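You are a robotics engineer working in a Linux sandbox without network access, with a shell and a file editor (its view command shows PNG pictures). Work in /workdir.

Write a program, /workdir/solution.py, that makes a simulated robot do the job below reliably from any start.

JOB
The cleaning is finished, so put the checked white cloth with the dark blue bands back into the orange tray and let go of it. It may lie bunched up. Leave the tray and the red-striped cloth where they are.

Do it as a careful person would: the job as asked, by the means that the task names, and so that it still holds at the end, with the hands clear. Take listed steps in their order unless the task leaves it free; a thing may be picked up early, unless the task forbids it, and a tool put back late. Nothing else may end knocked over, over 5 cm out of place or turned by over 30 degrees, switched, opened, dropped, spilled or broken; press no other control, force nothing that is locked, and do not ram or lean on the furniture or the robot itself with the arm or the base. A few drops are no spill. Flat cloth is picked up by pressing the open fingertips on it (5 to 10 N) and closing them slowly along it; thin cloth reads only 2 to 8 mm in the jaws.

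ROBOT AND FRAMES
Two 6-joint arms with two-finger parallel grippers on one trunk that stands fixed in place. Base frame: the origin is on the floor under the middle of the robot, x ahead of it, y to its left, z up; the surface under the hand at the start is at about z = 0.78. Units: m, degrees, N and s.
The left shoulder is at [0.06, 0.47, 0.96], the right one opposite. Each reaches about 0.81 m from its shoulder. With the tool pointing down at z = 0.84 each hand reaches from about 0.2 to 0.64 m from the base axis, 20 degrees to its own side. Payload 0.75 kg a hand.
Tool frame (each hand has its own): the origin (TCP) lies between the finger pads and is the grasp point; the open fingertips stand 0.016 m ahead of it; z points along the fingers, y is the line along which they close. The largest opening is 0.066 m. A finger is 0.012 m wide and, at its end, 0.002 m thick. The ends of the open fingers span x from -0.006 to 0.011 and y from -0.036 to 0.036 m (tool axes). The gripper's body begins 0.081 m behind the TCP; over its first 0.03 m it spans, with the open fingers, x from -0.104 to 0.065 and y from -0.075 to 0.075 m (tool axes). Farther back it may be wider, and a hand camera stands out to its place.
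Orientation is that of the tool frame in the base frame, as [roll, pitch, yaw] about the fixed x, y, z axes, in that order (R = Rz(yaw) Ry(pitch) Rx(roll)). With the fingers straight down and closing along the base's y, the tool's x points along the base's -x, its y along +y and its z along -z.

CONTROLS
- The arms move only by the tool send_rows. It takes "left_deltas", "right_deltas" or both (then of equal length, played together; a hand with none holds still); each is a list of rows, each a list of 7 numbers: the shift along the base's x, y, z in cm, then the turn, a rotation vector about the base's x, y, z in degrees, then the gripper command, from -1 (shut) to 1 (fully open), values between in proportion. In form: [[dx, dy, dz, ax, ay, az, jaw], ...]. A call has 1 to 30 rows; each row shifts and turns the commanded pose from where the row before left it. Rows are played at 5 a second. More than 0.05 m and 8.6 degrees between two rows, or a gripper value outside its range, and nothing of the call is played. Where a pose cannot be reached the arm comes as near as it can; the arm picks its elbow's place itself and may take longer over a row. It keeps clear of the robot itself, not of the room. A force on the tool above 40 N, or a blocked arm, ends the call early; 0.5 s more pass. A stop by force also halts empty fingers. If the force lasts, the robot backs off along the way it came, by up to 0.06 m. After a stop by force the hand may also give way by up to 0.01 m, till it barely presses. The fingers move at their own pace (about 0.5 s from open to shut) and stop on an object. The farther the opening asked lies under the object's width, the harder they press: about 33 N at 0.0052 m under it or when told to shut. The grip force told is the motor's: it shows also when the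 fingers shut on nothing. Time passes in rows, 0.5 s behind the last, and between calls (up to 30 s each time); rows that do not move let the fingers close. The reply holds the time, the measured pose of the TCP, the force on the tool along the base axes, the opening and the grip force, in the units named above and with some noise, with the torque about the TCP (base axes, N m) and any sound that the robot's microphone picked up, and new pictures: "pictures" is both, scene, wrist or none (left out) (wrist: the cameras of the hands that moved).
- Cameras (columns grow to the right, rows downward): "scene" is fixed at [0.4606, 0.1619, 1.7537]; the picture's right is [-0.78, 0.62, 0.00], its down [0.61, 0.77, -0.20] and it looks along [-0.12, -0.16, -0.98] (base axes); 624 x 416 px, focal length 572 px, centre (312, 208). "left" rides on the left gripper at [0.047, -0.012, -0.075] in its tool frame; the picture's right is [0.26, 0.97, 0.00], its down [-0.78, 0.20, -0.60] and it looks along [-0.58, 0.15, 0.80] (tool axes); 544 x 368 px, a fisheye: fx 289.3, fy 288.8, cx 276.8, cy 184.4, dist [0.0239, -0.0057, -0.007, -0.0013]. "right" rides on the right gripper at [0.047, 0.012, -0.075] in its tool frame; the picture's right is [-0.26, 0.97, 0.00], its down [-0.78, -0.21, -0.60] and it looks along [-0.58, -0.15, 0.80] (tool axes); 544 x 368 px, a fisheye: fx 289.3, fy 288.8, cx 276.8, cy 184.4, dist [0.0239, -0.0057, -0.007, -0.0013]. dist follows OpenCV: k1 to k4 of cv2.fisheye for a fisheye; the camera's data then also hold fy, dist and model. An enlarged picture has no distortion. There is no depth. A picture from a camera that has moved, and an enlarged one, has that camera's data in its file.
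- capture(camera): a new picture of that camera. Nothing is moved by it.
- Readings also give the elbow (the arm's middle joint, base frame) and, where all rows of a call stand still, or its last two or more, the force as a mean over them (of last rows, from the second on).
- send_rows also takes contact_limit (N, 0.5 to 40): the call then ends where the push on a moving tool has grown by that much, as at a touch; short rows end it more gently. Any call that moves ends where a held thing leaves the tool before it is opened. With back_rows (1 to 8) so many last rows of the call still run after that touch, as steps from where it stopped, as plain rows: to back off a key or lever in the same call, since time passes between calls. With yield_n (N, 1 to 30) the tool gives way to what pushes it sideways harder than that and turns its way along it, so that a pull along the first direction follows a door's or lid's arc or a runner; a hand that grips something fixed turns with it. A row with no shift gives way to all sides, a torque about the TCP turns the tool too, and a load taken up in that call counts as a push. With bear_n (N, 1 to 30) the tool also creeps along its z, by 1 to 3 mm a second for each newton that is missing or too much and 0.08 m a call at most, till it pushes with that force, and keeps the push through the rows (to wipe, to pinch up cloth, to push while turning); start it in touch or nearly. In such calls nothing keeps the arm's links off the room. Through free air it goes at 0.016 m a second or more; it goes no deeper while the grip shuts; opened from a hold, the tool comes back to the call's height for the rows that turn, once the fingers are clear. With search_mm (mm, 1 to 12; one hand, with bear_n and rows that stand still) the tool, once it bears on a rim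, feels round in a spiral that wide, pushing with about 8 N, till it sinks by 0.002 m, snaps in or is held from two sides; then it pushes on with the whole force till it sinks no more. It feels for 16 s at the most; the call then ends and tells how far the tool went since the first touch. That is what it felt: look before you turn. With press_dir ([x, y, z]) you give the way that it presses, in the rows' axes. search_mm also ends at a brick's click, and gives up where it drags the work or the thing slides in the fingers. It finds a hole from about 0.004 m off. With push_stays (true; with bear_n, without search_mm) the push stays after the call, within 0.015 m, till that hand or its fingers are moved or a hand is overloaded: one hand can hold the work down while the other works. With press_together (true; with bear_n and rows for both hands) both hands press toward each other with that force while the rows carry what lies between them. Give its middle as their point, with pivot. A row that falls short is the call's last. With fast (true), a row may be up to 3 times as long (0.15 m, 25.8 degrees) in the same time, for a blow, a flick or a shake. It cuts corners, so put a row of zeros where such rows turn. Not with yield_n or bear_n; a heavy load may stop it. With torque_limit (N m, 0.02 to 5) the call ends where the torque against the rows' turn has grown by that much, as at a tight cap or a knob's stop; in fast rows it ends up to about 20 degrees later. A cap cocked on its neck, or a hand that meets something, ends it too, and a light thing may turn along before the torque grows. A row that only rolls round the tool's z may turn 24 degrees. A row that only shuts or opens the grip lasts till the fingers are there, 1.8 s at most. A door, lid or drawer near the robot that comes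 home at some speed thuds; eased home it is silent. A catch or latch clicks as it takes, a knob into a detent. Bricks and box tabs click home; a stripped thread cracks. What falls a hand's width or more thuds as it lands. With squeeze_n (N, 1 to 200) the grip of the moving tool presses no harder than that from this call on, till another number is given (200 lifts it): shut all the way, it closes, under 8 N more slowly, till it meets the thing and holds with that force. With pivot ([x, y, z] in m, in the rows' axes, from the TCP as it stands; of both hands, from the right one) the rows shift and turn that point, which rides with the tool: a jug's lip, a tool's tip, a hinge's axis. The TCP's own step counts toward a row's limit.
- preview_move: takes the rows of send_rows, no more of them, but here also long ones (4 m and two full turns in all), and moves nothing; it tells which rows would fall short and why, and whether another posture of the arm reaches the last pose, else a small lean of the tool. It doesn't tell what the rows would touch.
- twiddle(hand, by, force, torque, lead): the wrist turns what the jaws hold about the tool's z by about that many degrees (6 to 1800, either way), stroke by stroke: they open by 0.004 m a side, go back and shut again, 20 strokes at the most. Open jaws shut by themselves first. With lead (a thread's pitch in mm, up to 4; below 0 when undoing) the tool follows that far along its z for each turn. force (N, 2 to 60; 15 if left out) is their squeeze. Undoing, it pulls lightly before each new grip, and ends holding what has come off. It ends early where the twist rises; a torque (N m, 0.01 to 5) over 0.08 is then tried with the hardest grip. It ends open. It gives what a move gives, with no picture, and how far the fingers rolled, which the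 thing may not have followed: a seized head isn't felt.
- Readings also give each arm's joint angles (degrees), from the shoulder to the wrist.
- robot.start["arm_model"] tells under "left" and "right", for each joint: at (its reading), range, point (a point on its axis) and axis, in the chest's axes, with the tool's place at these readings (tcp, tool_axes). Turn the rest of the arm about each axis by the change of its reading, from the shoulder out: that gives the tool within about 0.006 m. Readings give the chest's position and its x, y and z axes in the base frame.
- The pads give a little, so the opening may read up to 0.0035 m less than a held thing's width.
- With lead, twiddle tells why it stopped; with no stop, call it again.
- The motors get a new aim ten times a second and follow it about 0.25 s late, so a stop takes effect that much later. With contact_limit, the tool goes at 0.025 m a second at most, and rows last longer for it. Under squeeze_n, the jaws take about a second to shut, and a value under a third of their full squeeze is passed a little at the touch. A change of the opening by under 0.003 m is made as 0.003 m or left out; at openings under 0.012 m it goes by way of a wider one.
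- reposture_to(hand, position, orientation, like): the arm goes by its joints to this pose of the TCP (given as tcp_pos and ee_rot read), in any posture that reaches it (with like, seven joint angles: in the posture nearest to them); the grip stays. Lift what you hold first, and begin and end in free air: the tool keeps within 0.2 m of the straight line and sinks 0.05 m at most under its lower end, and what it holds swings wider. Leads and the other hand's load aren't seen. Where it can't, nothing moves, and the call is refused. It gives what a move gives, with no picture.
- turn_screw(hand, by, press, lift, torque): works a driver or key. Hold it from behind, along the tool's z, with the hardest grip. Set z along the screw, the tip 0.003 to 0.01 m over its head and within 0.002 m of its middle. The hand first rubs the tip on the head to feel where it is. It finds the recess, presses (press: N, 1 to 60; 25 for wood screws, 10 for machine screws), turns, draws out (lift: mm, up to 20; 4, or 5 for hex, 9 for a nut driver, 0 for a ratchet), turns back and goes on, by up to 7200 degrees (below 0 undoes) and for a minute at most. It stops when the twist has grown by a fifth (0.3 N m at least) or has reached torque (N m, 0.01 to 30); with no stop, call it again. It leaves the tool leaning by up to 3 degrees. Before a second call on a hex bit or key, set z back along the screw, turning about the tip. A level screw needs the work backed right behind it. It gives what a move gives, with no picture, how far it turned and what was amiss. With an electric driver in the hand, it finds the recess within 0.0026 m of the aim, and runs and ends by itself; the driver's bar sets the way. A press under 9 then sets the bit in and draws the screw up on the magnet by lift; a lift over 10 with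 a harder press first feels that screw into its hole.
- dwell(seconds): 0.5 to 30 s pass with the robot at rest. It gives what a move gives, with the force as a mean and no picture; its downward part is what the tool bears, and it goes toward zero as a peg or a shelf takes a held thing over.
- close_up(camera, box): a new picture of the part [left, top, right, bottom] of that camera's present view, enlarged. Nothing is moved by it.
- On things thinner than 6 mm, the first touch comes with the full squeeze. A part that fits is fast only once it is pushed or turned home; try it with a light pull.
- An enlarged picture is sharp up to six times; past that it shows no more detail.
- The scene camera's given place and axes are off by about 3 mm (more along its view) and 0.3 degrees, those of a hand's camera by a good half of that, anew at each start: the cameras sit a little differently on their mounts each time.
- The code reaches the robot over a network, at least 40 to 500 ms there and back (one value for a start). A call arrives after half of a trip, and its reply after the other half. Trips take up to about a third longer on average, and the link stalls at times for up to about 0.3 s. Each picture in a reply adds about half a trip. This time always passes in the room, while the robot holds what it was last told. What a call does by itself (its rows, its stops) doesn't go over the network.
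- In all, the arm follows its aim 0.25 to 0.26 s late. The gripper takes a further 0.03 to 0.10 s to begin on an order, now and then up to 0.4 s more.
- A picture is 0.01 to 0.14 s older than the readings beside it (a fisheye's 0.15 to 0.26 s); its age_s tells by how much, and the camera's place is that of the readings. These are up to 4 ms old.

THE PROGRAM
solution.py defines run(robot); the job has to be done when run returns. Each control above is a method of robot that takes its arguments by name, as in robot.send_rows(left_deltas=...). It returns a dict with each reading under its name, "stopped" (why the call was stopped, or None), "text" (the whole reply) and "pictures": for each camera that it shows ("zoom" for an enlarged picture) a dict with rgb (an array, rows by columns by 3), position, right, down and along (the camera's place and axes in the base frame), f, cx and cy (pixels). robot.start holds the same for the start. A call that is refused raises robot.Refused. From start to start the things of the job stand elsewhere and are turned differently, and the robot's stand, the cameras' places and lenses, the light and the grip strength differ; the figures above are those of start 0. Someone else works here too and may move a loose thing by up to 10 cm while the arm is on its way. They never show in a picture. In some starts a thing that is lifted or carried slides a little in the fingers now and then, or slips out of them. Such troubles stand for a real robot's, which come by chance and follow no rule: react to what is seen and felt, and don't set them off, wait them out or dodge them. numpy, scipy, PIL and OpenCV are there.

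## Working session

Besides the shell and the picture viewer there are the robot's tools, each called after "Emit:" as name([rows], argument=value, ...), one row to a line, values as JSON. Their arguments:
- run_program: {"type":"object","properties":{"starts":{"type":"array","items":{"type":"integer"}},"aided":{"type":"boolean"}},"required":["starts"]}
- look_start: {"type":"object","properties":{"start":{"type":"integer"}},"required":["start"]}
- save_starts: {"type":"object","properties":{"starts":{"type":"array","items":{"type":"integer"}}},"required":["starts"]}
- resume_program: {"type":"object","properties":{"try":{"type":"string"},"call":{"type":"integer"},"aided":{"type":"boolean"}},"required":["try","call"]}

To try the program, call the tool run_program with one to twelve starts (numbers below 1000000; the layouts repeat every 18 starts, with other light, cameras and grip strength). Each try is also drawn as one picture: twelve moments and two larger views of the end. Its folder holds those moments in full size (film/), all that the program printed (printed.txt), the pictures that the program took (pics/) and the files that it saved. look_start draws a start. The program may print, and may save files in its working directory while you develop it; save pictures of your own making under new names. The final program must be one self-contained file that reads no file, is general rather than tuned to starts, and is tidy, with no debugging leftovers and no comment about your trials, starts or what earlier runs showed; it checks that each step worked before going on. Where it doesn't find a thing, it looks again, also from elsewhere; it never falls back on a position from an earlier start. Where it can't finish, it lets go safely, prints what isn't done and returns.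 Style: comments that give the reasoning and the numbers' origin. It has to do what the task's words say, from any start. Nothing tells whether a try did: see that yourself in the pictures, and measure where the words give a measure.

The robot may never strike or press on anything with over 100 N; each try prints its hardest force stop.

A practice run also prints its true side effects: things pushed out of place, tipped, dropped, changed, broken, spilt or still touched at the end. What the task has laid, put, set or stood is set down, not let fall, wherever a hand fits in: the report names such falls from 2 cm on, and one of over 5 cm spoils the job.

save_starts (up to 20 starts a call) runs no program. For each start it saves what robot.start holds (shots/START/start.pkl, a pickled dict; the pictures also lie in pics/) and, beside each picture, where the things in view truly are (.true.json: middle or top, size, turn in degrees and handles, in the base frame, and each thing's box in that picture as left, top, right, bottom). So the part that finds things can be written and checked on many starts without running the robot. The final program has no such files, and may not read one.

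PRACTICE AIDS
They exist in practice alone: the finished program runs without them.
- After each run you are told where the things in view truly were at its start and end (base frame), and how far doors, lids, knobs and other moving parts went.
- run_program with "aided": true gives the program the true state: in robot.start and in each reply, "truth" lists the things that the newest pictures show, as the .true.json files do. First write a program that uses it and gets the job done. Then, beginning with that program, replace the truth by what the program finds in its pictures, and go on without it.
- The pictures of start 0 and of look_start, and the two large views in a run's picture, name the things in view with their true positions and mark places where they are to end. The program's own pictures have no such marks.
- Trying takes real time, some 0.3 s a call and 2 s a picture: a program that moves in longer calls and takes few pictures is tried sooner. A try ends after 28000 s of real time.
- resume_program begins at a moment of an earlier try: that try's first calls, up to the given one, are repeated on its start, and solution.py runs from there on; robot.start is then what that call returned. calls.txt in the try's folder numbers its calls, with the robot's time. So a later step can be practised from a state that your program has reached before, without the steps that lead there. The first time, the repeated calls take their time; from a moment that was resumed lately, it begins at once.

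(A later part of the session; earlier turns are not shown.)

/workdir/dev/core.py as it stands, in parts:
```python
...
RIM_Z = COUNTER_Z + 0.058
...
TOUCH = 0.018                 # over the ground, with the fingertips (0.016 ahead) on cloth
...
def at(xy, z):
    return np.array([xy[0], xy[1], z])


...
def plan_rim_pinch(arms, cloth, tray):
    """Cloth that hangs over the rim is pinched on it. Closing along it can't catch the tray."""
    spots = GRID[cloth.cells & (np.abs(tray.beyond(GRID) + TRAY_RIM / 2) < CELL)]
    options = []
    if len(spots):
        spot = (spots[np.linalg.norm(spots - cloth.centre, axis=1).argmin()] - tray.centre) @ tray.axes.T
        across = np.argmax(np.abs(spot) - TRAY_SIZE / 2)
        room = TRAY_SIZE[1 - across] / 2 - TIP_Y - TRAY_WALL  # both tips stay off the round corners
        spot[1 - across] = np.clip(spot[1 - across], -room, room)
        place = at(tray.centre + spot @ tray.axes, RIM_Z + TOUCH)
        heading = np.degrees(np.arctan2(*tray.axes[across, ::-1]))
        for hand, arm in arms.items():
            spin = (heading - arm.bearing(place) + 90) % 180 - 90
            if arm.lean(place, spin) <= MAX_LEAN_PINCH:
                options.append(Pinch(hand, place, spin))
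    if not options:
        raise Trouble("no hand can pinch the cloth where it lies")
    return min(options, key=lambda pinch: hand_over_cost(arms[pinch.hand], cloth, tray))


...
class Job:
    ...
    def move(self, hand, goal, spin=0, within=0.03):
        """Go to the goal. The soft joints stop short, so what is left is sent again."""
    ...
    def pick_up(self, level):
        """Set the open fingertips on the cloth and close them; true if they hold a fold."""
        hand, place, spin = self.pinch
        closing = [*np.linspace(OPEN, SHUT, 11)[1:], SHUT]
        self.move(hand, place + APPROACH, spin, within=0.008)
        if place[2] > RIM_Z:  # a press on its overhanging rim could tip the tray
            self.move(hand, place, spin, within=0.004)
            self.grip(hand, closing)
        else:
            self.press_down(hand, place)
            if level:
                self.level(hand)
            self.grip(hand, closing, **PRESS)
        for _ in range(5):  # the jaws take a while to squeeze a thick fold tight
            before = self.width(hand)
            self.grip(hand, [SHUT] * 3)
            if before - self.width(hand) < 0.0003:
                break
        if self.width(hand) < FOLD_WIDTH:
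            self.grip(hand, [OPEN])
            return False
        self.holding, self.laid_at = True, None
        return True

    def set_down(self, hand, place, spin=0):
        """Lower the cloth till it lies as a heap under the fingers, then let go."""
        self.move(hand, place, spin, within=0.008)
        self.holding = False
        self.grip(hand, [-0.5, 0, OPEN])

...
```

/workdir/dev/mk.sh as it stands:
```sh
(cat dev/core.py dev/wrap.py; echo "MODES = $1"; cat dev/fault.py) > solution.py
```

Emit:
run_program(starts=[1812,1801,1804,1806,1810,1811], aided=true)

```text
start 1812: the program ran to its end; ended at 108 s after 57 calls; force stops 0; side effects: none; picture: runs/014_start1812/film.png
truly, at the start (base frame, m): checked cloth middle [0.422, -0.162, 0.781], its own corners [[0.303, -0.057, 0.781], [0.298, -0.256, 0.781], [0.536, -0.262, 0.781], [0.541, -0.063, 0.781]], 100% lying open; tray top [0.389, 0.133, 0.784], turned -75.0 degrees; orange tray middle [0.389, 0.133, 0.809], turned -75.0 degrees; sponge middle [0.6, 0.22, 0.796]; nail brush middle [0.61, 0.31, 0.797], turned 5.0 degrees; red-striped cloth middle [0.665, 0.065, 0.781], its own corners [[0.554, 0.154, 0.782], [0.565, -0.039, 0.782], [0.775, -0.02, 0.781], [0.762, 0.17, 0.782]], 97% lying open; yellow spray head middle [0.771, -0.112, 0.88], turned -170.0 degrees; water sprayer middle [0.755, -0.115, 0.851], turned -170.0 degrees
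truly, at the end (base frame, m): checked cloth middle [0.389, 0.145, 0.799], its own corners [[0.393, 0.173, 0.785], [0.368, 0.068, 0.792], [0.446, 0.159, 0.788], [0.352, 0.181, 0.786]], 29% lying open; tray top [0.402, 0.147, 0.784], turned -71.0 degrees
truly, parts that move: left cupboard door turns from 0 (shut) to 100 (open) degrees: 0 at the start, 0 to 0 on the way, 0 at the end; red trigger turns from 0 (shut) to 20 (open) degrees: -0 at the start, -0 to -0 on the way, -0 at the end
FAULT ('slip', -0.01, 1.0)
Round broken off: the cloth slipped out of the fingers.
The tray has been moved; finding it again.
Done: the checked cloth lies in the orange tray and the hands are clear.

start 1801: the program ran to its end; ended at 103 s after 52 calls; force stops 0; side effects: none; picture: runs/014_start1801/film.png
truly, at the start (base frame, m): checked cloth middle [0.372, -0.162, 0.781], its own corners [[0.253, -0.057, 0.781], [0.248, -0.256, 0.781], [0.486, -0.262, 0.781], [0.491, -0.063, 0.781]], 100% lying open; tray top [0.342, 0.173, 0.784], turned 82.0 degrees; orange tray middle [0.342, 0.173, 0.809], turned 82.0 degrees; yellow spray head middle [0.721, -0.112, 0.88], turned -170.0 degrees; sponge middle [0.55, 0.22, 0.796]; water sprayer middle [0.705, -0.115, 0.851], turned -170.0 degrees; red trigger middle [0.744, -0.108, 0.924], turned to -0.0 degrees (shut 0.0, open 20.0); nail brush middle [0.56, 0.31, 0.797], turned 5.0 degrees; red-striped cloth middle [0.615, 0.065, 0.781], its own corners [[0.504, 0.154, 0.782], [0.515, -0.039, 0.782], [0.725, -0.02, 0.781], [0.712, 0.17, 0.782]], 97% lying open; bathroom cleaner trigger middle [0.743, 0.254, 1.005], turned to -0.0 degrees (shut 0.0, open 20.0)
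truly, at the end (base frame, m): checked cloth middle [0.318, 0.197, 0.81], its own corners [[0.37, 0.163, 0.787], [0.382, 0.129, 0.785], [0.379, 0.254, 0.786], [0.275, 0.175, 0.785]], 26% lying open; tray top [0.342, 0.173, 0.784], turned 82.0 degrees; orange tray middle [0.342, 0.173, 0.809], turned 82.0 degrees; sponge middle [0.55, 0.22, 0.796]
truly, parts that move: red trigger turns from 0 (shut) to 20 (open) degrees: -0 at the start, -0 to -0 on the way, -0 at the end; bathroom cleaner trigger turns from 0 (shut) to 20 (open) degrees: -0 at the start, -0 to -0 on the way, -0 at the end; left cupboard door turns from 0 (shut) to 100 (open) degrees: 0 at the start, 0 to 0 on the way, 0 at the end
FAULT ('slip', 0.027, 1.0)
Round broken off: the cloth slipped out of the fingers.
Done: the checked cloth lies in the orange tray and the hands are clear.

start 1804: the program ran to its end; ended at 113 s after 52 calls; force stops 0; side effects: none; picture: runs/014_start1804/film.png
truly, at the start (base frame, m): checked cloth middle [0.373, -0.112, 0.781], its own corners [[0.253, -0.007, 0.781], [0.248, -0.206, 0.781], [0.486, -0.212, 0.781], [0.491, -0.013, 0.781]], 100% lying open; tray top [0.357, 0.104, 0.784], turned -179.0 degrees; orange tray middle [0.357, 0.104, 0.809], turned -179.0 degrees; sponge middle [0.55, 0.27, 0.796]; red-striped cloth middle [0.615, 0.115, 0.781], its own corners [[0.504, 0.204, 0.782], [0.516, 0.011, 0.782], [0.725, 0.03, 0.781], [0.712, 0.22, 0.782]], 97% lying open; nail brush middle [0.56, 0.36, 0.797], turned 5.0 degrees; yellow spray head middle [0.721, -0.062, 0.88], turned -170.0 degrees; bathroom cleaner trigger middle [0.742, 0.304, 1.005], turned to -0.0 degrees (shut 0.0, open 20.0)
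truly, at the end (base frame, m): checked cloth middle [0.375, 0.128, 0.806], its own corners [[0.34, 0.109, 0.785], [0.306, 0.115, 0.787], [0.39, 0.138, 0.814], [0.377, 0.14, 0.785]], 21% lying open; tray top [0.357, 0.104, 0.784], turned -179.0 degrees; empty soap carton middle [0.556, 0.484, 0.797], turned -104.0 degrees; laundry capsule middle [0.541, 0.633, 0.794], turned 4.0 degrees; nail brush middle [0.56, 0.36, 0.797], turned 5.0 degrees; laundry capsule middle [0.539, 0.676, 0.794], turned -2.0 degrees; capsule box middle [0.57, 0.655, 0.8], turned -90.0 degrees; laundry capsule middle [0.601, 0.634, 0.794], turned -4.0 degrees; sponge middle [0.55, 0.27, 0.796]; bathroom cleaner trigger middle [0.742, 0.304, 1.005], turned to -0.0 degrees (shut 0.0, open 20.0)
truly, parts that move: bathroom cleaner trigger turns from 0 (shut) to 20 (open) degrees: -0 at the start, -0 to -0 on the way, -0 at the end; top counter drawer slides from 0 (shut) to 420 (open) mm: 0 at the start, 0 to 0 on the way, 0 at the end; red trigger turns from 0 (shut) to 20 (open) degrees: -0 at the start, -0 to -0 on the way, -0 at the end; left cupboard door turns from 0 (shut) to 100 (open) degrees: 0 at the start, 0 to 0 on the way, 0 at the end
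FAULT ('slip', -0.008, 1.0)
Round broken off: the cloth slipped out of the fingers.
Done: the checked cloth lies in the orange tray and the hands are clear.

start 1806: the program ran to its end; ended at 113 s after 51 calls; force stops 0; side effects: none; picture: runs/014_start1806/film.png
truly, at the start (base frame, m): checked cloth middle [0.373, -0.162, 0.781], its own corners [[0.253, -0.057, 0.781], [0.248, -0.256, 0.781], [0.486, -0.262, 0.781], [0.491, -0.063, 0.781]], 100% lying open; tray top [0.359, 0.172, 0.784], turned -87.0 degrees; orange tray middle [0.359, 0.172, 0.809], turned -87.0 degrees; sponge middle [0.55, 0.22, 0.796]; nail brush middle [0.56, 0.31, 0.797], turned 5.0 degrees; bathroom cleaner trigger middle [0.742, 0.254, 1.005], turned to -0.0 degrees (shut 0.0, open 20.0); empty soap carton middle [0.556, 0.434, 0.797], turned -104.0 degrees; red-striped cloth middle [0.615, 0.065, 0.781], its own corners [[0.504, 0.154, 0.782], [0.516, -0.039, 0.782], [0.725, -0.02, 0.781], [0.712, 0.17, 0.782]], 97% lying open; yellow spray head middle [0.721, -0.112, 0.88], turned -170.0 degrees; bathroom cleaner middle [0.755, 0.22, 0.915], turned -70.0 degrees
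truly, at the end (base frame, m): checked cloth middle [0.35, 0.177, 0.799], its own corners [[0.329, 0.21, 0.785], [0.358, 0.116, 0.785], [0.367, 0.18, 0.785], [0.291, 0.18, 0.785]], 32% lying open; tray top [0.359, 0.172, 0.784], turned -87.0 degrees; empty soap carton middle [0.556, 0.434, 0.797], turned -104.0 degrees; laundry capsule middle [0.539, 0.626, 0.794], turned -2.0 degrees; capsule box middle [0.57, 0.605, 0.8], turned -90.0 degrees; laundry capsule middle [0.601, 0.584, 0.794], turned -4.0 degrees; nail brush middle [0.56, 0.31, 0.797], turned 5.0 degrees; laundry capsule middle [0.6, 0.627, 0.794], turned 3.0 degrees; orange tray middle [0.359, 0.172, 0.809], turned -87.0 degrees; sponge middle [0.55, 0.22, 0.796]; blue bath jug middle [0.73, 0.518, 0.84], turned -150.0 degrees
truly, parts that move: bathroom cleaner trigger turns from 0 (shut) to 20 (open) degrees: -0 at the start, -0 to -0 on the way, -0 at the end; red trigger turns from 0 (shut) to 20 (open) degrees: -0 at the start, -0 to -0 on the way, -0 at the end; left cupboard door turns from 0 (shut) to 100 (open) degrees: 0 at the start, 0 to 0 on the way, 0 at the end; top counter drawer slides from 0 (shut) to 420 (open) mm: 0 at the start, 0 to 0 on the way, 0 at the end
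FAULT ('slip', 0.029, 1.0)
Round broken off: the cloth slipped out of the fingers.
Done: the checked cloth lies in the orange tray and the hands are clear.

start 1810: the program ran to its end; ended at 114 s after 54 calls; force stops 0; side effects: none; picture: runs/014_start1810/film.png
truly, at the start (base frame, m): checked cloth middle [0.373, -0.162, 0.781], its own corners [[0.253, -0.057, 0.781], [0.248, -0.256, 0.781], [0.486, -0.262, 0.781], [0.491, -0.063, 0.781]], 100% lying open; tray top [0.34, 0.117, 0.784], turned 74.0 degrees; orange tray middle [0.34, 0.117, 0.809], turned 74.0 degrees; sponge middle [0.55, 0.22, 0.796]; red-striped cloth middle [0.615, 0.065, 0.781], its own corners [[0.504, 0.154, 0.782], [0.516, -0.039, 0.782], [0.725, -0.02, 0.781], [0.712, 0.17, 0.782]], 97% lying open; nail brush middle [0.56, 0.31, 0.797], turned 5.0 degrees
truly, at the end (base frame, m): checked cloth middle [0.359, 0.126, 0.803], its own corners [[0.396, 0.185, 0.785], [0.323, 0.075, 0.785], [0.356, 0.176, 0.786], [0.419, 0.081, 0.811]], 24% lying open; tray top [0.34, 0.117, 0.784], turned 74.0 degrees; empty soap carton middle [0.556, 0.434, 0.797], turned -104.0 degrees; capsule box middle [0.57, 0.605, 0.8], turned -90.0 degrees; nail brush middle [0.56, 0.31, 0.797], turned 5.0 degrees; sponge middle [0.55, 0.22, 0.796]
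truly, parts that move: red trigger turns from 0 (shut) to 20 (open) degrees: -0 at the start, -0 to -0 on the way, -0 at the end; left cupboard door turns from 0 (shut) to 100 (open) degrees: 0 at the start, 0 to 0 on the way, 0 at the end; bathroom cleaner trigger turns from 0 (shut) to 20 (open) degrees: -0 at the start, -0 to -0 on the way, -0 at the end; top counter drawer slides from 0 (shut) to 420 (open) mm: 0 at the start, 0 to 0 on the way, 0 at the end
FAULT ('slip', -0.036, 1.0)
Round broken off: the cloth slipped out of the fingers.
Done: the checked cloth lies in the orange tray and the hands are clear.

start 1811: the program ran to its end; ended at 107 s after 53 calls; force stops 0; side effects: none; picture: runs/014_start1811/film.png
truly, at the start (base frame, m): checked cloth middle [0.373, -0.162, 0.781], its own corners [[0.253, -0.057, 0.781], [0.248, -0.256, 0.781], [0.486, -0.262, 0.781], [0.491, -0.063, 0.781]], 100% lying open; tray top [0.346, 0.094, 0.784], turned -88.0 degrees; orange tray middle [0.346, 0.094, 0.809], turned -88.0 degrees; sponge middle [0.55, 0.22, 0.796]; red-striped cloth middle [0.615, 0.065, 0.781], its own corners [[0.504, 0.154, 0.782], [0.516, -0.039, 0.782], [0.725, -0.02, 0.781], [0.712, 0.17, 0.782]], 97% lying open; nail brush middle [0.56, 0.31, 0.797], turned 5.0 degrees; yellow spray head middle [0.721, -0.112, 0.88], turned -170.0 degrees; bathroom cleaner trigger middle [0.742, 0.254, 1.005], turned to -0.0 degrees (shut 0.0, open 20.0); water sprayer middle [0.705, -0.115, 0.851], turned -170.0 degrees; red trigger middle [0.744, -0.108, 0.924], turned to -0.0 degrees (shut 0.0, open 20.0); bathroom cleaner middle [0.755, 0.22, 0.915], turned -70.0 degrees
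truly, at the end (base frame, m): checked cloth middle [0.351, 0.104, 0.802], its own corners [[0.355, 0.165, 0.785], [0.355, 0.113, 0.792], [0.42, 0.079, 0.788], [0.4, 0.159, 0.785]], 23% lying open; tray top [0.346, 0.094, 0.784], turned -88.0 degrees; laundry capsule middle [0.541, 0.583, 0.794], turned 4.0 degrees; empty soap carton middle [0.556, 0.434, 0.797], turned -104.0 degrees; laundry capsule middle [0.539, 0.626, 0.794], turned -2.0 degrees; capsule box middle [0.57, 0.605, 0.8], turned -90.0 degrees; laundry capsule middle [0.601, 0.584, 0.794], turned -4.0 degrees; nail brush middle [0.56, 0.31, 0.797], turned 5.0 degrees; sponge middle [0.55, 0.22, 0.796]; blue bath jug middle [0.73, 0.518, 0.84], turned -150.0 degrees
truly, parts that move: bathroom cleaner trigger turns from 0 (shut) to 20 (open) degrees: -0 at the start, -0 to -0 on the way, -0 at the end; red trigger turns from 0 (shut) to 20 (open) degrees: -0 at the start, -0 to -0 on the way, -0 at the end; left cupboard door turns from 0 (shut) to 100 (open) degrees: 0 at the start, 0 to 0 on the way, 0 at the end; top counter drawer slides from 0 (shut) to 420 (open) mm: 0 at the start, 0 to 0 on the way, 0 at the end
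FAULT ('slip', -0.049, 1.0)
Round broken off: the cloth slipped out of the fingers.
Done: the checked cloth lies in the orange tray and the hands are clear.
```

```bash
cd /workdir; grep -h 'pick_up\|carry' runs/014_start1812/log.txt | tail -22 | cut -c1-250; for d in runs/014*; do echo $d; grep 'grip<pick_up' $d/log.txt | tail -2 | cut -c1-170; done
```

```text
21 grip<pick_up<work t=40 r n=3 p=[0.4167, -0.1636, 0.7975] r=[179.5, 1.6, -139.3] F=[-1, -1, 12] w=0.0021 g=28.8 | cloth [0.421, -0.165, 0.787] top 0.815 | tray [0.389, 0.133] -75.0
22 move<carry<work t=43 r n=15 p=[0.4123, -0.1675, 1.05] r=[179.8, -2.2, -139.4] F=[-9, -7, -9] w=0.0021 g=28.7 | cloth [0.411, -0.171, 0.989] top 1.056 | tray [0.389, 0.133] -75.0
23 picture<tray_stayed<carry<work {'camera': 'scene'} | cloth [0.411, -0.171, 0.99] top 1.056 | tray [0.389, 0.133] -75.0
24 move<carry<work t=48 r n=17 p=[0.3962, -0.0014, 1.0664] r=[179.7, 24.9, -125.9] F=[4, 5, 6] w=0.0 g=17.2 | cloth [0.405, -0.006, 0.817] top 0.861 | tray [0.389, 0.133] -75.0
35 move<pick_up<work t=68 l n=3 p=[0.4051, -0.0015, 0.8882] r=[179.9, 9.1, 104.9] F=[-14, 19, 0] w=0.0661 g=0.0 | cloth [0.405, -0.006, 0.817] top 0.861 | tray [0.389, 0.133] -75.0
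36 move<pick_up<work t=69 l n=2 p=[0.407, -0.0022, 0.86] r=[179.6, 7.3, 105.2] F=[-18, 22, 3] w=0.0661 g=0.2 | cloth [0.406, -0.007, 0.817] top 0.861 | tray [0.389, 0.132] -75.0
37 move<pick_up<work t=70 l n=2 p=[0.4076, -0.0036, 0.8594] r=[179.9, 7.9, 105.4] F=[8, -10, 10] w=0.0658 g=0.1 | cloth [0.406, -0.008, 0.816] top 0.86 | tray [0.389, 0.131] -74.0
38 move<pick_up<work t=71 l n=2 p=[0.4074, -0.0032, 0.8595] r=[180.0, 7.9, 105.3] F=[12, -16, 12] w=0.0658 g=0.0 | cloth [0.406, -0.008, 0.817] top 0.861 | tray [0.389, 0.131] -74.0
39 move<pick_up<work t=72 l n=2 p=[0.4068, -0.0008, 0.8602] r=[179.9, 7.7, 105.3] F=[9, -13, 14] w=0.0655 g=0.0 | cloth [0.406, -0.007, 0.817] top 0.861 | tray [0.388, 0.132] -74.0
40 grip<pick_up<work t=77 l n=11 p=[0.4051, 0.0019, 0.8575] r=[179.5, 6.8, 104.5] F=[-6, 7, 9] w=0.0035 g=28.5 | cloth [0.406, -0.005, 0.821] top 0.867 | tray [0.402, 0.143] -70.0
41 grip<pick_up<work t=78 l n=3 p=[0.405, 0.0018, 0.8576] r=[179.5, 6.8, 104.5] F=[-5, 5, 9] w=0.0035 g=28.7 | cloth [0.406, -0.005, 0.821] top 0.867 | tray [0.402, 0.143] -70.0
42 move<carry<work t=82 l n=16 p=[0.4098, -0.002, 1.1105] r=[-177.5, 38.7, 106.3] F=[11, -12, 3] w=0.0035 g=28.8 | cloth [0.408, -0.025, 1.066] top 1.122 | tray [0.402, 0.147] -71.0
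43 move<carry<work t=84 l n=3 p=[0.4088, 0.0005, 1.1483] r=[179.9, 42.7, 105.2] F=[0, 0, -8] w=0.0035 g=28.6 | cloth [0.409, -0.023, 1.104] top 1.161 | tray [0.402, 0.147] -71.0
44 picture<tray_stayed<carry<work {'camera': 'scene'} | cloth [0.409, -0.023, 1.105] top 1.161 | tray [0.402, 0.147] -71.0
46 picture<pictures<survey<carry {'camera': 'scene'} | cloth [0.354, 0.509, 1.051] top 1.106
47 picture<tray_stayed<carry<work {'camera': 'scene'} | cloth [0.353, 0.508, 1.051] top 1.106
48 move<carry<work t=95 l n=20 p=[0.394, 0.148, 1.1507] r=[-179.9, 13.8, 136.8] F=[-4, 4, -1] w=0.0032 g=27.6 | cloth [0.398, 0.138, 1.108] top 1.164 | tray [0.402, 0.147] -71.0
49 picture<tray_stayed<carry<work {'camera': 'scene'} | cloth [0.398, 0.137, 1.108] top 1.164 | tray [0.402, 0.147] -71.0
50 move<carry<work t=99 l n=13 p=[0.3986, 0.1452, 0.9348] r=[-179.9, 1.1, 136.3] F=[2, -2, 7] w=0.0032 g=28.4 | cloth [0.397, 0.141, 0.89] top 0.944 | tray [0.402, 0.147] -71.0
51 picture<tray_stayed<carry<work {'camera': 'scene'} | cloth [0.397, 0.141, 0.89] top 0.944 | tray [0.402, 0.147] -71.0
52 move<set_down<carry t=101 l n=7 p=[0.3964, 0.1471, 0.8197] r=[-179.8, 0.1, 136.0] F=[2, -3, 7] w=0.0032 g=28.9 | cloth [0.394, 0.147, 0.799] top 0.832 | tray [0.402, 0.147] -71.0
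53 grip<set_down<carry t=103 l n=3 p=[0.3954, 0.148, 0.8169] r=[-179.9, -0.4, 135.7] F=[-6, 7, 2] w=0.0661 g=0.1 | cloth [0.389, 0.144, 0.799] top 0.835 | tray [0.402, 0.147] -71.0
runs/014_start1801
38 grip<pick_up<work t=82 l n=11 p=[0.3167, -0.0212, 0.7974] r=[179.6, 1.5, 87.4] F=[-3, 3, 11] w=0.0077 g=5.2 | cloth [0.358, 0.022, 0.818] top 0.869 | tray [0.342, 0.17
39 grip<pick_up<work t=83 l n=3 p=[0.3166, -0.0212, 0.7975] r=[179.6, 1.4, 87.4] F=[-7, 11, 9] w=0.0077 g=5.4 | cloth [0.358, 0.022, 0.818] top 0.869 | tray [0.342, 0.173
runs/014_start1804
37 grip<pick_up<work t=89 r n=11 p=[0.3263, -0.0409, 0.7958] r=[-179.3, 1.3, -91.7] F=[1, -1, 12] w=0.003 g=8.9 | cloth [0.359, -0.007, 0.815] top 0.858 | tray [0.357, 0.
38 grip<pick_up<work t=90 r n=3 p=[0.3263, -0.0408, 0.7958] r=[-179.3, 1.3, -91.7] F=[-1, -1, 12] w=0.003 g=9.1 | cloth [0.359, -0.007, 0.815] top 0.858 | tray [0.357, 0.
runs/014_start1806
37 grip<pick_up<work t=88 l n=11 p=[0.3644, 0.0326, 0.8543] r=[180.0, 0.1, 93.0] F=[4, -5, 6] w=0.003 g=19.4 | cloth [0.357, 0.053, 0.823] top 0.87 | tray [0.359, 0.172] 
38 grip<pick_up<work t=89 l n=3 p=[0.3642, 0.0326, 0.8542] r=[-179.9, 0.2, 93.1] F=[4, -6, 7] w=0.003 g=20.0 | cloth [0.356, 0.053, 0.823] top 0.87 | tray [0.359, 0.172] 
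runs/014_start1810
38 grip<pick_up<work t=86 r n=11 p=[0.3735, -0.0753, 0.7997] r=[-179.5, 1.3, -98.0] F=[-1, 0, 12] w=0.0059 g=5.5 | cloth [0.379, -0.054, 0.806] top 0.85 | tray [0.34, 0.1
39 grip<pick_up<work t=87 r n=3 p=[0.3736, -0.0753, 0.7997] r=[-179.5, 1.3, -98.0] F=[0, 0, 12] w=0.0059 g=5.0 | cloth [0.379, -0.054, 0.806] top 0.85 | tray [0.34, 0.117
runs/014_start1811
38 grip<pick_up<work t=82 r n=11 p=[0.3471, -0.0914, 0.7962] r=[-179.8, 1.0, -97.2] F=[-3, -4, 11] w=0.0073 g=8.9 | cloth [0.347, -0.085, 0.799] top 0.854 | tray [0.346, 
39 grip<pick_up<work t=83 r n=3 p=[0.3471, -0.0914, 0.7962] r=[-179.8, 1.0, -97.2] F=[-3, -3, 10] w=0.0073 g=8.9 | cloth [0.347, -0.085, 0.799] top 0.854 | tray [0.346, 0
runs/014_start1812
40 grip<pick_up<work t=77 l n=11 p=[0.4051, 0.0019, 0.8575] r=[179.5, 6.8, 104.5] F=[-6, 7, 9] w=0.0035 g=28.5 | cloth [0.406, -0.005, 0.821] top 0.867 | tray [0.402, 0.1
41 grip<pick_up<work t=78 l n=3 p=[0.405, 0.0018, 0.8576] r=[179.5, 6.8, 104.5] F=[-5, 5, 9] w=0.0035 g=28.7 | cloth [0.406, -0.005, 0.821] top 0.867 | tray [0.402, 0.143
```

View /workdir/runs/014_start1812/film.png

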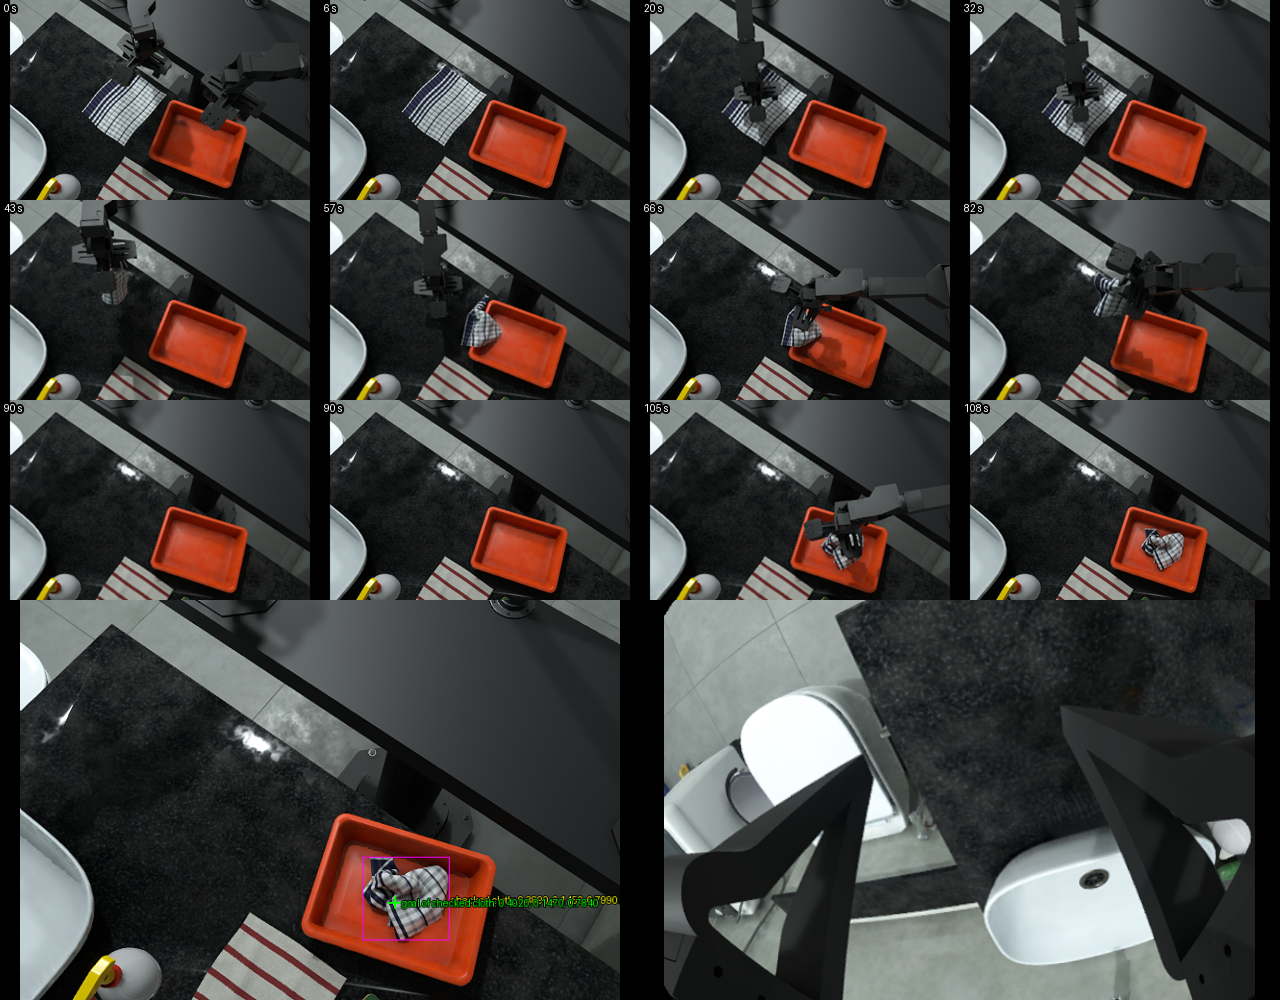

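```bash
cd /workdir; python3 - <<'E'
p='dev/core.py'; s=open(p).read()
def rep(a,b):
    global s
    assert s.count(a)==1,(s.count(a),a)
    s=s.replace(a,b)
rep('''        place = at(tray.centre + spot @ tray.axes, RIM_Z + TOUCH)
''','''        # Higher by the readings' error: tips that bore on the rim would drag the tray.
        place = at(tray.centre + spot @ tray.axes, RIM_Z + TOUCH + 0.006)
''')
rep("self.move(hand, place, spin, within=0.004)","self.move(hand, place, spin, within=0.008)")
open(p,'w').write(s)
E
sh dev/mk.sh "$(cat dev/modes.txt)"
```

```text
(no output)
```

Emit:
run_program(starts=[1812,1806,1824,1830,1808,1813], aided=true)

```text
start 1812: the program ran to its end; ended at 98 s after 50 calls; force stops 0; side effects: none; picture: runs/015_start1812/film.png
truly, at the start (base frame, m): checked cloth middle [0.422, -0.162, 0.781], its own corners [[0.303, -0.057, 0.781], [0.298, -0.256, 0.781], [0.536, -0.262, 0.781], [0.541, -0.063, 0.781]], 100% lying open; tray top [0.389, 0.133, 0.784], turned -75.0 degrees; orange tray middle [0.389, 0.133, 0.809], turned -75.0 degrees; sponge middle [0.6, 0.22, 0.796]; nail brush middle [0.61, 0.31, 0.797], turned 5.0 degrees; red-striped cloth middle [0.665, 0.065, 0.781], its own corners [[0.554, 0.154, 0.782], [0.565, -0.039, 0.782], [0.775, -0.02, 0.781], [0.762, 0.17, 0.782]], 97% lying open; yellow spray head middle [0.771, -0.112, 0.88], turned -170.0 degrees; water sprayer middle [0.755, -0.115, 0.851], turned -170.0 degrees
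truly, at the end (base frame, m): checked cloth middle [0.366, 0.122, 0.799], its own corners [[0.366, 0.163, 0.785], [0.364, 0.092, 0.785], [0.368, 0.124, 0.785], [0.326, 0.18, 0.787]], 23% lying open; tray top [0.389, 0.134, 0.784], turned -75.0 degrees
truly, parts that move: left cupboard door turns from 0 (shut) to 100 (open) degrees: 0 at the start, 0 to 0 on the way, 0 at the end; red trigger turns from 0 (shut) to 20 (open) degrees: -0 at the start, -0 to -0 on the way, -0 at the end
FAULT ('slip', -0.01, 1.0)
Round broken off: the cloth slipped out of the fingers.
Done: the checked cloth lies in the orange tray and the hands are clear.

start 1806: the program ran to its end; ended at 91 s after 53 calls; force stops 0; side effects: none; picture: runs/015_start1806/film.png
truly, at the start (base frame, m): checked cloth middle [0.373, -0.162, 0.781], its own corners [[0.253, -0.057, 0.781], [0.248, -0.256, 0.781], [0.486, -0.262, 0.781], [0.491, -0.063, 0.781]], 100% lying open; tray top [0.359, 0.172, 0.784], turned -87.0 degrees; orange tray middle [0.359, 0.172, 0.809], turned -87.0 degrees; sponge middle [0.55, 0.22, 0.796]; nail brush middle [0.56, 0.31, 0.797], turned 5.0 degrees; bathroom cleaner trigger middle [0.742, 0.254, 1.005], turned to -0.0 degrees (shut 0.0, open 20.0); empty soap carton middle [0.556, 0.434, 0.797], turned -104.0 degrees; red-striped cloth middle [0.615, 0.065, 0.781], its own corners [[0.504, 0.154, 0.782], [0.516, -0.039, 0.782], [0.725, -0.02, 0.781], [0.712, 0.17, 0.782]], 97% lying open; yellow spray head middle [0.721, -0.112, 0.88], turned -170.0 degrees; bathroom cleaner middle [0.755, 0.22, 0.915], turned -70.0 degrees
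truly, at the end (base frame, m): checked cloth middle [0.347, 0.155, 0.8], its own corners [[0.289, 0.162, 0.785], [0.404, 0.157, 0.785], [0.337, 0.15, 0.785], [0.295, 0.164, 0.785]], 26% lying open; tray top [0.359, 0.172, 0.784], turned -87.0 degrees; laundry capsule middle [0.541, 0.583, 0.794], turned 4.0 degrees; empty soap carton middle [0.556, 0.434, 0.797], turned -104.0 degrees; capsule box middle [0.57, 0.605, 0.8], turned -90.0 degrees; laundry capsule middle [0.601, 0.584, 0.794], turned -4.0 degrees; nail brush middle [0.56, 0.31, 0.797], turned 5.0 degrees; laundry capsule middle [0.6, 0.627, 0.794], turned 3.0 degrees; orange tray middle [0.359, 0.172, 0.809], turned -87.0 degrees; sponge middle [0.55, 0.22, 0.796]; blue bath jug middle [0.73, 0.518, 0.84], turned -150.0 degrees
truly, parts that move: bathroom cleaner trigger turns from 0 (shut) to 20 (open) degrees: -0 at the start, -0 to -0 on the way, -0 at the end; top counter drawer slides from 0 (shut) to 420 (open) mm: 0 at the start, 0 to 0 on the way, 0 at the end; red trigger turns from 0 (shut) to 20 (open) degrees: -0 at the start, -0 to -0 on the way, -0 at the end; left cupboard door turns from 0 (shut) to 100 (open) degrees: 0 at the start, 0 to 0 on the way, 0 at the end
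FAULT ('slip', 0.029, 1.0)
Round broken off: the cloth slipped out of the fingers.
Done: the checked cloth lies in the orange tray and the hands are clear.

start 1824: the program ran to its end; ended at 110 s after 53 calls; force stops 0; side effects: none; picture: runs/015_start1824/film.png
truly, at the start (base frame, m): checked cloth middle [0.372, -0.162, 0.781], its own corners [[0.253, -0.057, 0.781], [0.248, -0.256, 0.781], [0.486, -0.262, 0.781], [0.491, -0.063, 0.781]], 100% lying open; tray top [0.359, 0.172, 0.784], turned -87.0 degrees; orange tray middle [0.359, 0.172, 0.809], turned -87.0 degrees; sponge middle [0.55, 0.22, 0.796]; nail brush middle [0.56, 0.31, 0.797], turned 5.0 degrees; red-striped cloth middle [0.615, 0.065, 0.781], its own corners [[0.504, 0.154, 0.782], [0.515, -0.039, 0.782], [0.725, -0.02, 0.781], [0.712, 0.17, 0.782]], 97% lying open; yellow spray head middle [0.721, -0.112, 0.88], turned -170.0 degrees; bathroom cleaner trigger middle [0.743, 0.254, 1.005], turned to -0.0 degrees (shut 0.0, open 20.0); water sprayer middle [0.705, -0.115, 0.851], turned -170.0 degrees; red trigger middle [0.744, -0.108, 0.924], turned to -0.0 degrees (shut 0.0, open 20.0); empty soap carton middle [0.556, 0.434, 0.797], turned -104.0 degrees; bathroom cleaner middle [0.755, 0.22, 0.915], turned -70.0 degrees
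truly, at the end (base frame, m): checked cloth middle [0.343, 0.209, 0.807], its own corners [[0.301, 0.189, 0.787], [0.406, 0.137, 0.785], [0.388, 0.224, 0.785], [0.276, 0.208, 0.785]], 27% lying open; nail brush middle [0.56, 0.31, 0.797], turned 5.0 degrees; orange tray middle [0.359, 0.172, 0.809], turned -87.0 degrees; sponge middle [0.55, 0.22, 0.796]
truly, parts that move: bathroom cleaner trigger turns from 0 (shut) to 20 (open) degrees: -0 at the start, -0 to -0 on the way, -0 at the end; red trigger turns from 0 (shut) to 20 (open) degrees: -0 at the start, -0 to -0 on the way, -0 at the end; top counter drawer slides from 0 (shut) to 420 (open) mm: 0 at the start, 0 to 0 on the way, 0 at the end
FAULT ('slip', 0.029, 1.0)
Round broken off: the cloth slipped out of the fingers.
Done: the checked cloth lies in the orange tray and the hands are clear.

start 1830: the program ran to its end; ended at 105 s after 52 calls; force stops 0; side effects: none; picture: runs/015_start1830/film.png
truly, at the start (base frame, m): checked cloth middle [0.422, -0.162, 0.781], its own corners [[0.303, -0.057, 0.781], [0.298, -0.256, 0.781], [0.536, -0.262, 0.781], [0.541, -0.063, 0.781]], 100% lying open; tray top [0.389, 0.133, 0.784], turned -75.0 degrees; orange tray middle [0.389, 0.133, 0.809], turned -75.0 degrees; sponge middle [0.6, 0.22, 0.796]; nail brush middle [0.61, 0.31, 0.797], turned 5.0 degrees; red-striped cloth middle [0.665, 0.065, 0.781], its own corners [[0.554, 0.154, 0.782], [0.565, -0.039, 0.782], [0.775, -0.02, 0.781], [0.762, 0.17, 0.782]], 97% lying open
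truly, at the end (base frame, m): checked cloth middle [0.409, 0.126, 0.811], its own corners [[0.421, 0.092, 0.785], [0.388, 0.092, 0.785], [0.481, 0.087, 0.787], [0.365, 0.163, 0.791]], 26% lying open; tray top [0.389, 0.133, 0.784], turned -75.0 degrees; laundry capsule middle [0.591, 0.583, 0.794], turned 4.0 degrees; empty soap carton middle [0.606, 0.434, 0.797], turned -104.0 degrees; laundry capsule middle [0.589, 0.626, 0.794], turned -2.0 degrees; capsule box middle [0.62, 0.605, 0.8], turned -90.0 degrees; laundry capsule middle [0.651, 0.584, 0.794], turned -4.0 degrees; nail brush middle [0.61, 0.31, 0.797], turned 5.0 degrees; laundry capsule middle [0.65, 0.627, 0.794], turned 3.0 degrees
truly, parts that move: left cupboard door turns from 0 (shut) to 100 (open) degrees: 0 at the start, 0 to 0 on the way, 0 at the end; bathroom cleaner trigger turns from 0 (shut) to 20 (open) degrees: -0 at the start, -0 to -0 on the way, -0 at the end; top counter drawer slides from 0 (shut) to 420 (open) mm: 0 at the start, 0 to 0 on the way, 0 at the end
FAULT ('slip', -0.01, 1.0)
Round broken off: the cloth slipped out of the fingers.
Done: the checked cloth lies in the orange tray and the hands are clear.

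start 1808: the program ran to its end; ended at 122 s after 54 calls; force stops 0; side effects: none; picture: runs/015_start1808/film.png
truly, at the start (base frame, m): checked cloth middle [0.373, -0.162, 0.781], its own corners [[0.253, -0.057, 0.781], [0.248, -0.256, 0.781], [0.486, -0.262, 0.781], [0.491, -0.063, 0.781]], 100% lying open; tray top [0.311, 0.09, 0.784], turned -89.0 degrees; orange tray middle [0.311, 0.09, 0.809], turned -89.0 degrees; sponge middle [0.55, 0.22, 0.796]; nail brush middle [0.56, 0.31, 0.797], turned 5.0 degrees; red-striped cloth middle [0.615, 0.065, 0.781], its own corners [[0.504, 0.154, 0.782], [0.516, -0.039, 0.782], [0.725, -0.02, 0.781], [0.712, 0.17, 0.782]], 97% lying open; yellow spray head middle [0.721, -0.112, 0.88], turned -170.0 degrees; bathroom cleaner trigger middle [0.742, 0.254, 1.005], turned to -0.0 degrees (shut 0.0, open 20.0); water sprayer middle [0.705, -0.115, 0.851], turned -170.0 degrees
truly, at the end (base frame, m): checked cloth middle [0.307, 0.127, 0.806], its own corners [[0.323, 0.118, 0.785], [0.231, 0.115, 0.785], [0.291, 0.103, 0.788], [0.311, 0.132, 0.788]], 27% lying open; tray top [0.311, 0.09, 0.784], turned -89.0 degrees; empty soap carton middle [0.556, 0.434, 0.797], turned -104.0 degrees; capsule box middle [0.57, 0.605, 0.8], turned -90.0 degrees; laundry capsule middle [0.601, 0.584, 0.794], turned -4.0 degrees; nail brush middle [0.56, 0.31, 0.797], turned 5.0 degrees; laundry capsule middle [0.6, 0.627, 0.794], turned 3.0 degrees; sponge middle [0.55, 0.22, 0.796]
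truly, parts that move: bathroom cleaner trigger turns from 0 (shut) to 20 (open) degrees: -0 at the start, -0 to -0 on the way, -0 at the end; left cupboard door turns from 0 (shut) to 100 (open) degrees: 0 at the start, 0 to 0 on the way, 0 at the end; top counter drawer slides from 0 (shut) to 420 (open) mm: 0 at the start, 0 to 0 on the way, 0 at the end
FAULT ('slip', -0.053, 1.0)
Round broken off: the cloth slipped out of the fingers.
Done: the checked cloth lies in the orange tray and the hands are clear.

start 1813: the program ran to its end; ended at 103 s after 51 calls; force stops 0; side effects: none; picture: runs/015_start1813/film.png
truly, at the start (base frame, m): checked cloth middle [0.373, -0.112, 0.781], its own corners [[0.253, -0.007, 0.781], [0.248, -0.206, 0.781], [0.486, -0.212, 0.781], [0.491, -0.013, 0.781]], 100% lying open; tray top [0.328, 0.178, 0.784], turned 1.0 degrees; orange tray middle [0.328, 0.178, 0.809], turned 1.0 degrees; yellow spray head middle [0.721, -0.062, 0.88], turned -170.0 degrees; water sprayer middle [0.705, -0.065, 0.851], turned -170.0 degrees; red trigger middle [0.744, -0.058, 0.924], turned to -0.0 degrees (shut 0.0, open 20.0); sponge middle [0.55, 0.27, 0.796]; red-striped cloth middle [0.615, 0.115, 0.781], its own corners [[0.504, 0.204, 0.782], [0.516, 0.011, 0.782], [0.725, 0.03, 0.781], [0.712, 0.22, 0.782]], 97% lying open
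truly, at the end (base frame, m): checked cloth middle [0.294, 0.191, 0.8], its own corners [[0.298, 0.181, 0.785], [0.35, 0.12, 0.786], [0.342, 0.224, 0.785], [0.262, 0.161, 0.793]], 26% lying open; tray top [0.328, 0.178, 0.784], turned 1.0 degrees; nail brush middle [0.56, 0.36, 0.797], turned 5.0 degrees; sponge middle [0.55, 0.27, 0.796]; orange tray middle [0.328, 0.178, 0.809], turned 1.0 degrees
truly, parts that move: red trigger turns from 0 (shut) to 20 (open) degrees: -0 at the start, -0 to -0 on the way, -0 at the end; bathroom cleaner trigger turns from 0 (shut) to 20 (open) degrees: -0 at the start, -0 to -0 on the way, -0 at the end; left cupboard door turns from 0 (shut) to 100 (open) degrees: 0 at the start, 0 to 0 on the way, 0 at the end
FAULT ('slip', 0.066, 1.0)
Round broken off: the cloth slipped out of the fingers.
Done: the checked cloth lies in the orange tray and the hands are clear.
```

```bash
cd /workdir; cp dev/core.py solution.py; python3 -c "import ast;ast.parse(open('solution.py').read())"; grep -n 'open(\|truth\|import \|pickle' solution.py; awk 'length>112{print FILENAME": "FNR": "length}' solution.py; sed -n 1,56p solution.py; sed -n '/^class Pinch/,/^class Job/p' solution.py | head -5; sed -n '/def press_down/,$p' solution.py
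```

```text
9:from typing import NamedTuple
11:import cv2
12:import numpy as np
13:from scipy.spatial.transform import Rotation
"""Put the checked cloth back into the orange tray.

Each round: clear the view, find tray and cloth, pinch the cloth, carry it,
set it down and look at the result. The shoulders are far apart, so at times
no hand reaches both things. Then one hand sets the cloth down beside the tray
and the next round gives it to the other. A missed pinch, a slip, a thing that
was moved or cloth left over the rim also just lead to another round.
"""
from typing import NamedTuple

import cv2
import numpy as np
from scipy.spatial.transform import Rotation

SIDE = {"left": 1, "right": -1}
OPEN, SHUT = 1.0, -1.0
ROUNDS = 10

# The things (m). The tray's figures are its outer size at the rim, and how
# far its sloping walls and the rim's lip reach in from there.
COUNTER_Z = 0.78
TRAY_SIZE = np.array([0.276, 0.213])
TRAY_WALL, TRAY_RIM = 0.026, 0.012
RIM_Z = COUNTER_Z + 0.058
CLOTH_AREA = 0.24 * 0.20

# Heights of the TCP (m).
TOUCH = 0.018                 # over the ground, with the fingertips (0.016 ahead) on cloth
APPROACH = np.array([0, 0, 0.032])  # a pinch starts so much higher: a sagging arm stays clear
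# It is let go as low as the hand fits in, with the cloth already standing as
# a heap. The heap stays about as high as the fingers were.
RELEASE_ZS = COUNTER_Z + np.arange(0.04, 0.086, 0.005)
HOVER_Z = COUNTER_Z + 0.15    # well above the tray and any heap
CARRY_Z = RIM_Z + 0.23        # held near its middle the cloth hangs 0.16 to 0.20
HIGH_CARRY_Z = RIM_Z + 0.31   # its whole diagonal

# In front of each shoulder and over the counter: out of the scene camera's way.
PARK = {hand: np.array([0.36, 0.50 * side, CARRY_Z]) for hand, side in SIDE.items()}
# From this height a hand camera sees a strip of counter about 0.2 m deep clear
# of its fingers, so two places a hand cover all that the arms can reach.
LOOKOUTS = {hand: [np.array([x, 0.18 * side, 1.10]) for x in (0.30, 0.42)]
            for hand, side in SIDE.items()}

# Leans of the tool from upright (degrees). Flat cloth wants the fingertips
# square on it, a heap forgives more. Beyond the greatest lean of a pinch the
# hand camera nears the counter; letting go only needs it to stay over the rim.
EASY_LEAN_FLAT, EASY_LEAN_HEAP = 8, 25
MAX_LEAN_PINCH, MAX_LEAN_RELEASE = 35, 48
# Straight down, with the middle of the 5 to 10 N that pick up flat cloth.
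PRESS = {"bear_n": 7, "press_dir": [0, 0, -1]}
TIP_Y = 0.036         # m, from the TCP out to each open fingertip
FOLD_WIDTH = 0.001    # a fold reads about 0.002 m in the jaws, empty jaws 0


class Trouble(Exception):
    """This round can't go on; the text says why."""
class Pinch(NamedTuple):
    hand: str
    place: np.ndarray  # of the TCP, with the fingertips on the cloth
    spin: float

    def press_down(self, hand, place):
        for _ in range(2):  # it creeps 0.016 m a second: 0.04 m in 13 rows
            stopped = self.grip(hand, [OPEN] * 13, **PRESS)
            height = self.position(hand)[2] - place[2]
            if stopped or height < 0.01:
                break
        if stopped or not -0.015 < height < 0.025:
            raise Trouble("the fingertips found no firm ground under the cloth")

    def pick_up(self, level):
        """Set the open fingertips on the cloth and close them; true if they hold a fold."""
        hand, place, spin = self.pinch
        closing = [*np.linspace(OPEN, SHUT, 11)[1:], SHUT]
        self.move(hand, place + APPROACH, spin, within=0.008)
        if place[2] > RIM_Z:  # a press on its overhanging rim could tip the tray
            self.move(hand, place, spin, within=0.008)
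            self.grip(hand, closing)
        else:
            self.press_down(hand, place)
            if level:
                self.level(hand)
            self.grip(hand, closing, **PRESS)
        for _ in range(5):  # the jaws take a while to squeeze a thick fold tight
            before = self.width(hand)
            self.grip(hand, [SHUT] * 3)
            if before - self.width(hand) < 0.0003:
                break
        if self.width(hand) < FOLD_WIDTH:
            self.grip(hand, [OPEN])
            return False
        self.holding, self.laid_at = True, None
        return True

    def set_down(self, hand, place, spin=0):
        """Lower the cloth till it lies as a heap under the fingers, then let go."""
        self.move(hand, place, spin, within=0.008)
        self.holding = False
        self.grip(hand, [-0.5, 0, OPEN])

    def put_back(self):
        hand, place, spin = self.pinch
        self.move(hand, at(place, max(self.position(hand)[2], CARRY_Z)), spin)
        self.set_down(hand, place + APPROACH, spin)

    def carry(self, height):
        """Take the pinched cloth to the tray or toward it, watching that the tray stays."""
        hand, source, spin = self.pinch
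        self.move(hand, at(source, height), spin, within=0.02)
        for _ in range(3):
            if self.tray_stayed():
                place = plan_release(self.arms[hand], source[:2], self.tray)
                if place is None:
                    self.put_back()
                    return
                self.move(hand, at(place, height), within=0.015)
                if self.tray_stayed():
                    self.move(hand, at(place, HOVER_Z))
                    if self.tray_stayed():
                        self.set_down(hand, place)
                        self.laid_at = place
                        return
                    self.move(hand, at(place, height))
            print("The tray has been moved; finding it again.")
            self.survey(cloth_too=False)
        raise Trouble("the tray doesn't stay in one place")

    def free_hand(self):
        """After trouble, open a shut hand only low over the place where it took the cloth.

        A last corner can read as empty jaws, and would fall if let go up high.
        """
        self.holding = False
        if SHUT in self.jaw.values():
            try:
                self.put_back()
            except (Trouble, self.robot.Refused) as trouble:
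                print(f"While putting the cloth back: {trouble}.")
                self.grip(self.pinch.hand, [OPEN])

    def work(self):
        """Go round till the cloth is seen to lie in the tray; true if it does."""
        missed, lift_high, doubted, repeats = False, False, None, 0
        for rounds_left in range(ROUNDS, -1, -1):
            try:
                cloth = self.survey()
                laid = self.laid_at is not None and self.tray.beyond(self.laid_at[:2]) < 0
                # A cloth that fell in, or stands well over the rim because the far
                # hand couldn't get lower, is laid again by the nearer hand.
                settled = laid and self.laid_at[2] < RIM_Z + 0.005 or repeats == 2
                if cloth.in_tray and settled or not rounds_left:
                    return cloth.in_tray
                repeats += cloth.in_tray
                if laid and not cloth.in_tray:
                    print("The cloth isn't wholly in the tray; lifting it higher this time.")
                    lift_high = True
                hand, place, spin = self.pinch = plan_pinch(self.arms, cloth, self.tray)
                self.move(hand, at(place, HOVER_Z), spin, within=0.015)
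                # If a clear view showed nothing moved after all, the arm had misled the check.
                places = np.r_[cloth.centre, self.tray.centre]
                misled = doubted is not None and np.abs(places - doubted).max() < 0.01
                if not misled and not self.things_stayed(hand, cloth):
                    print("The cloth or the tray seems to have been moved; looking again.")
                    doubted = places
                    continue
                missed = not self.pick_up(level=cloth.flat or missed)
                if missed:
                    print("The pinch caught no fold.")
                    continue
                off_middle = np.linalg.norm(place[:2] - cloth.centre) > 0.04
                self.carry(HIGH_CARRY_Z if lift_high or off_middle else CARRY_Z)
            except (Trouble, self.robot.Refused) as trouble:
                print(f"Round broken off: {trouble}.")
                self.free_hand()
                lift_high = True  # a cloth that fell may have any part on top
        return False


def run(robot):
    job = Job(robot)
    if job.work():
        print("Done: the checked cloth lies in the orange tray and the hands are clear.")
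        return
    try:
        job.park()
    except (Trouble, robot.Refused) as trouble:
        print(f"The hands are not clear: {trouble}.")
    print("Not done: the checked cloth does not lie wholly in the orange tray.")
```

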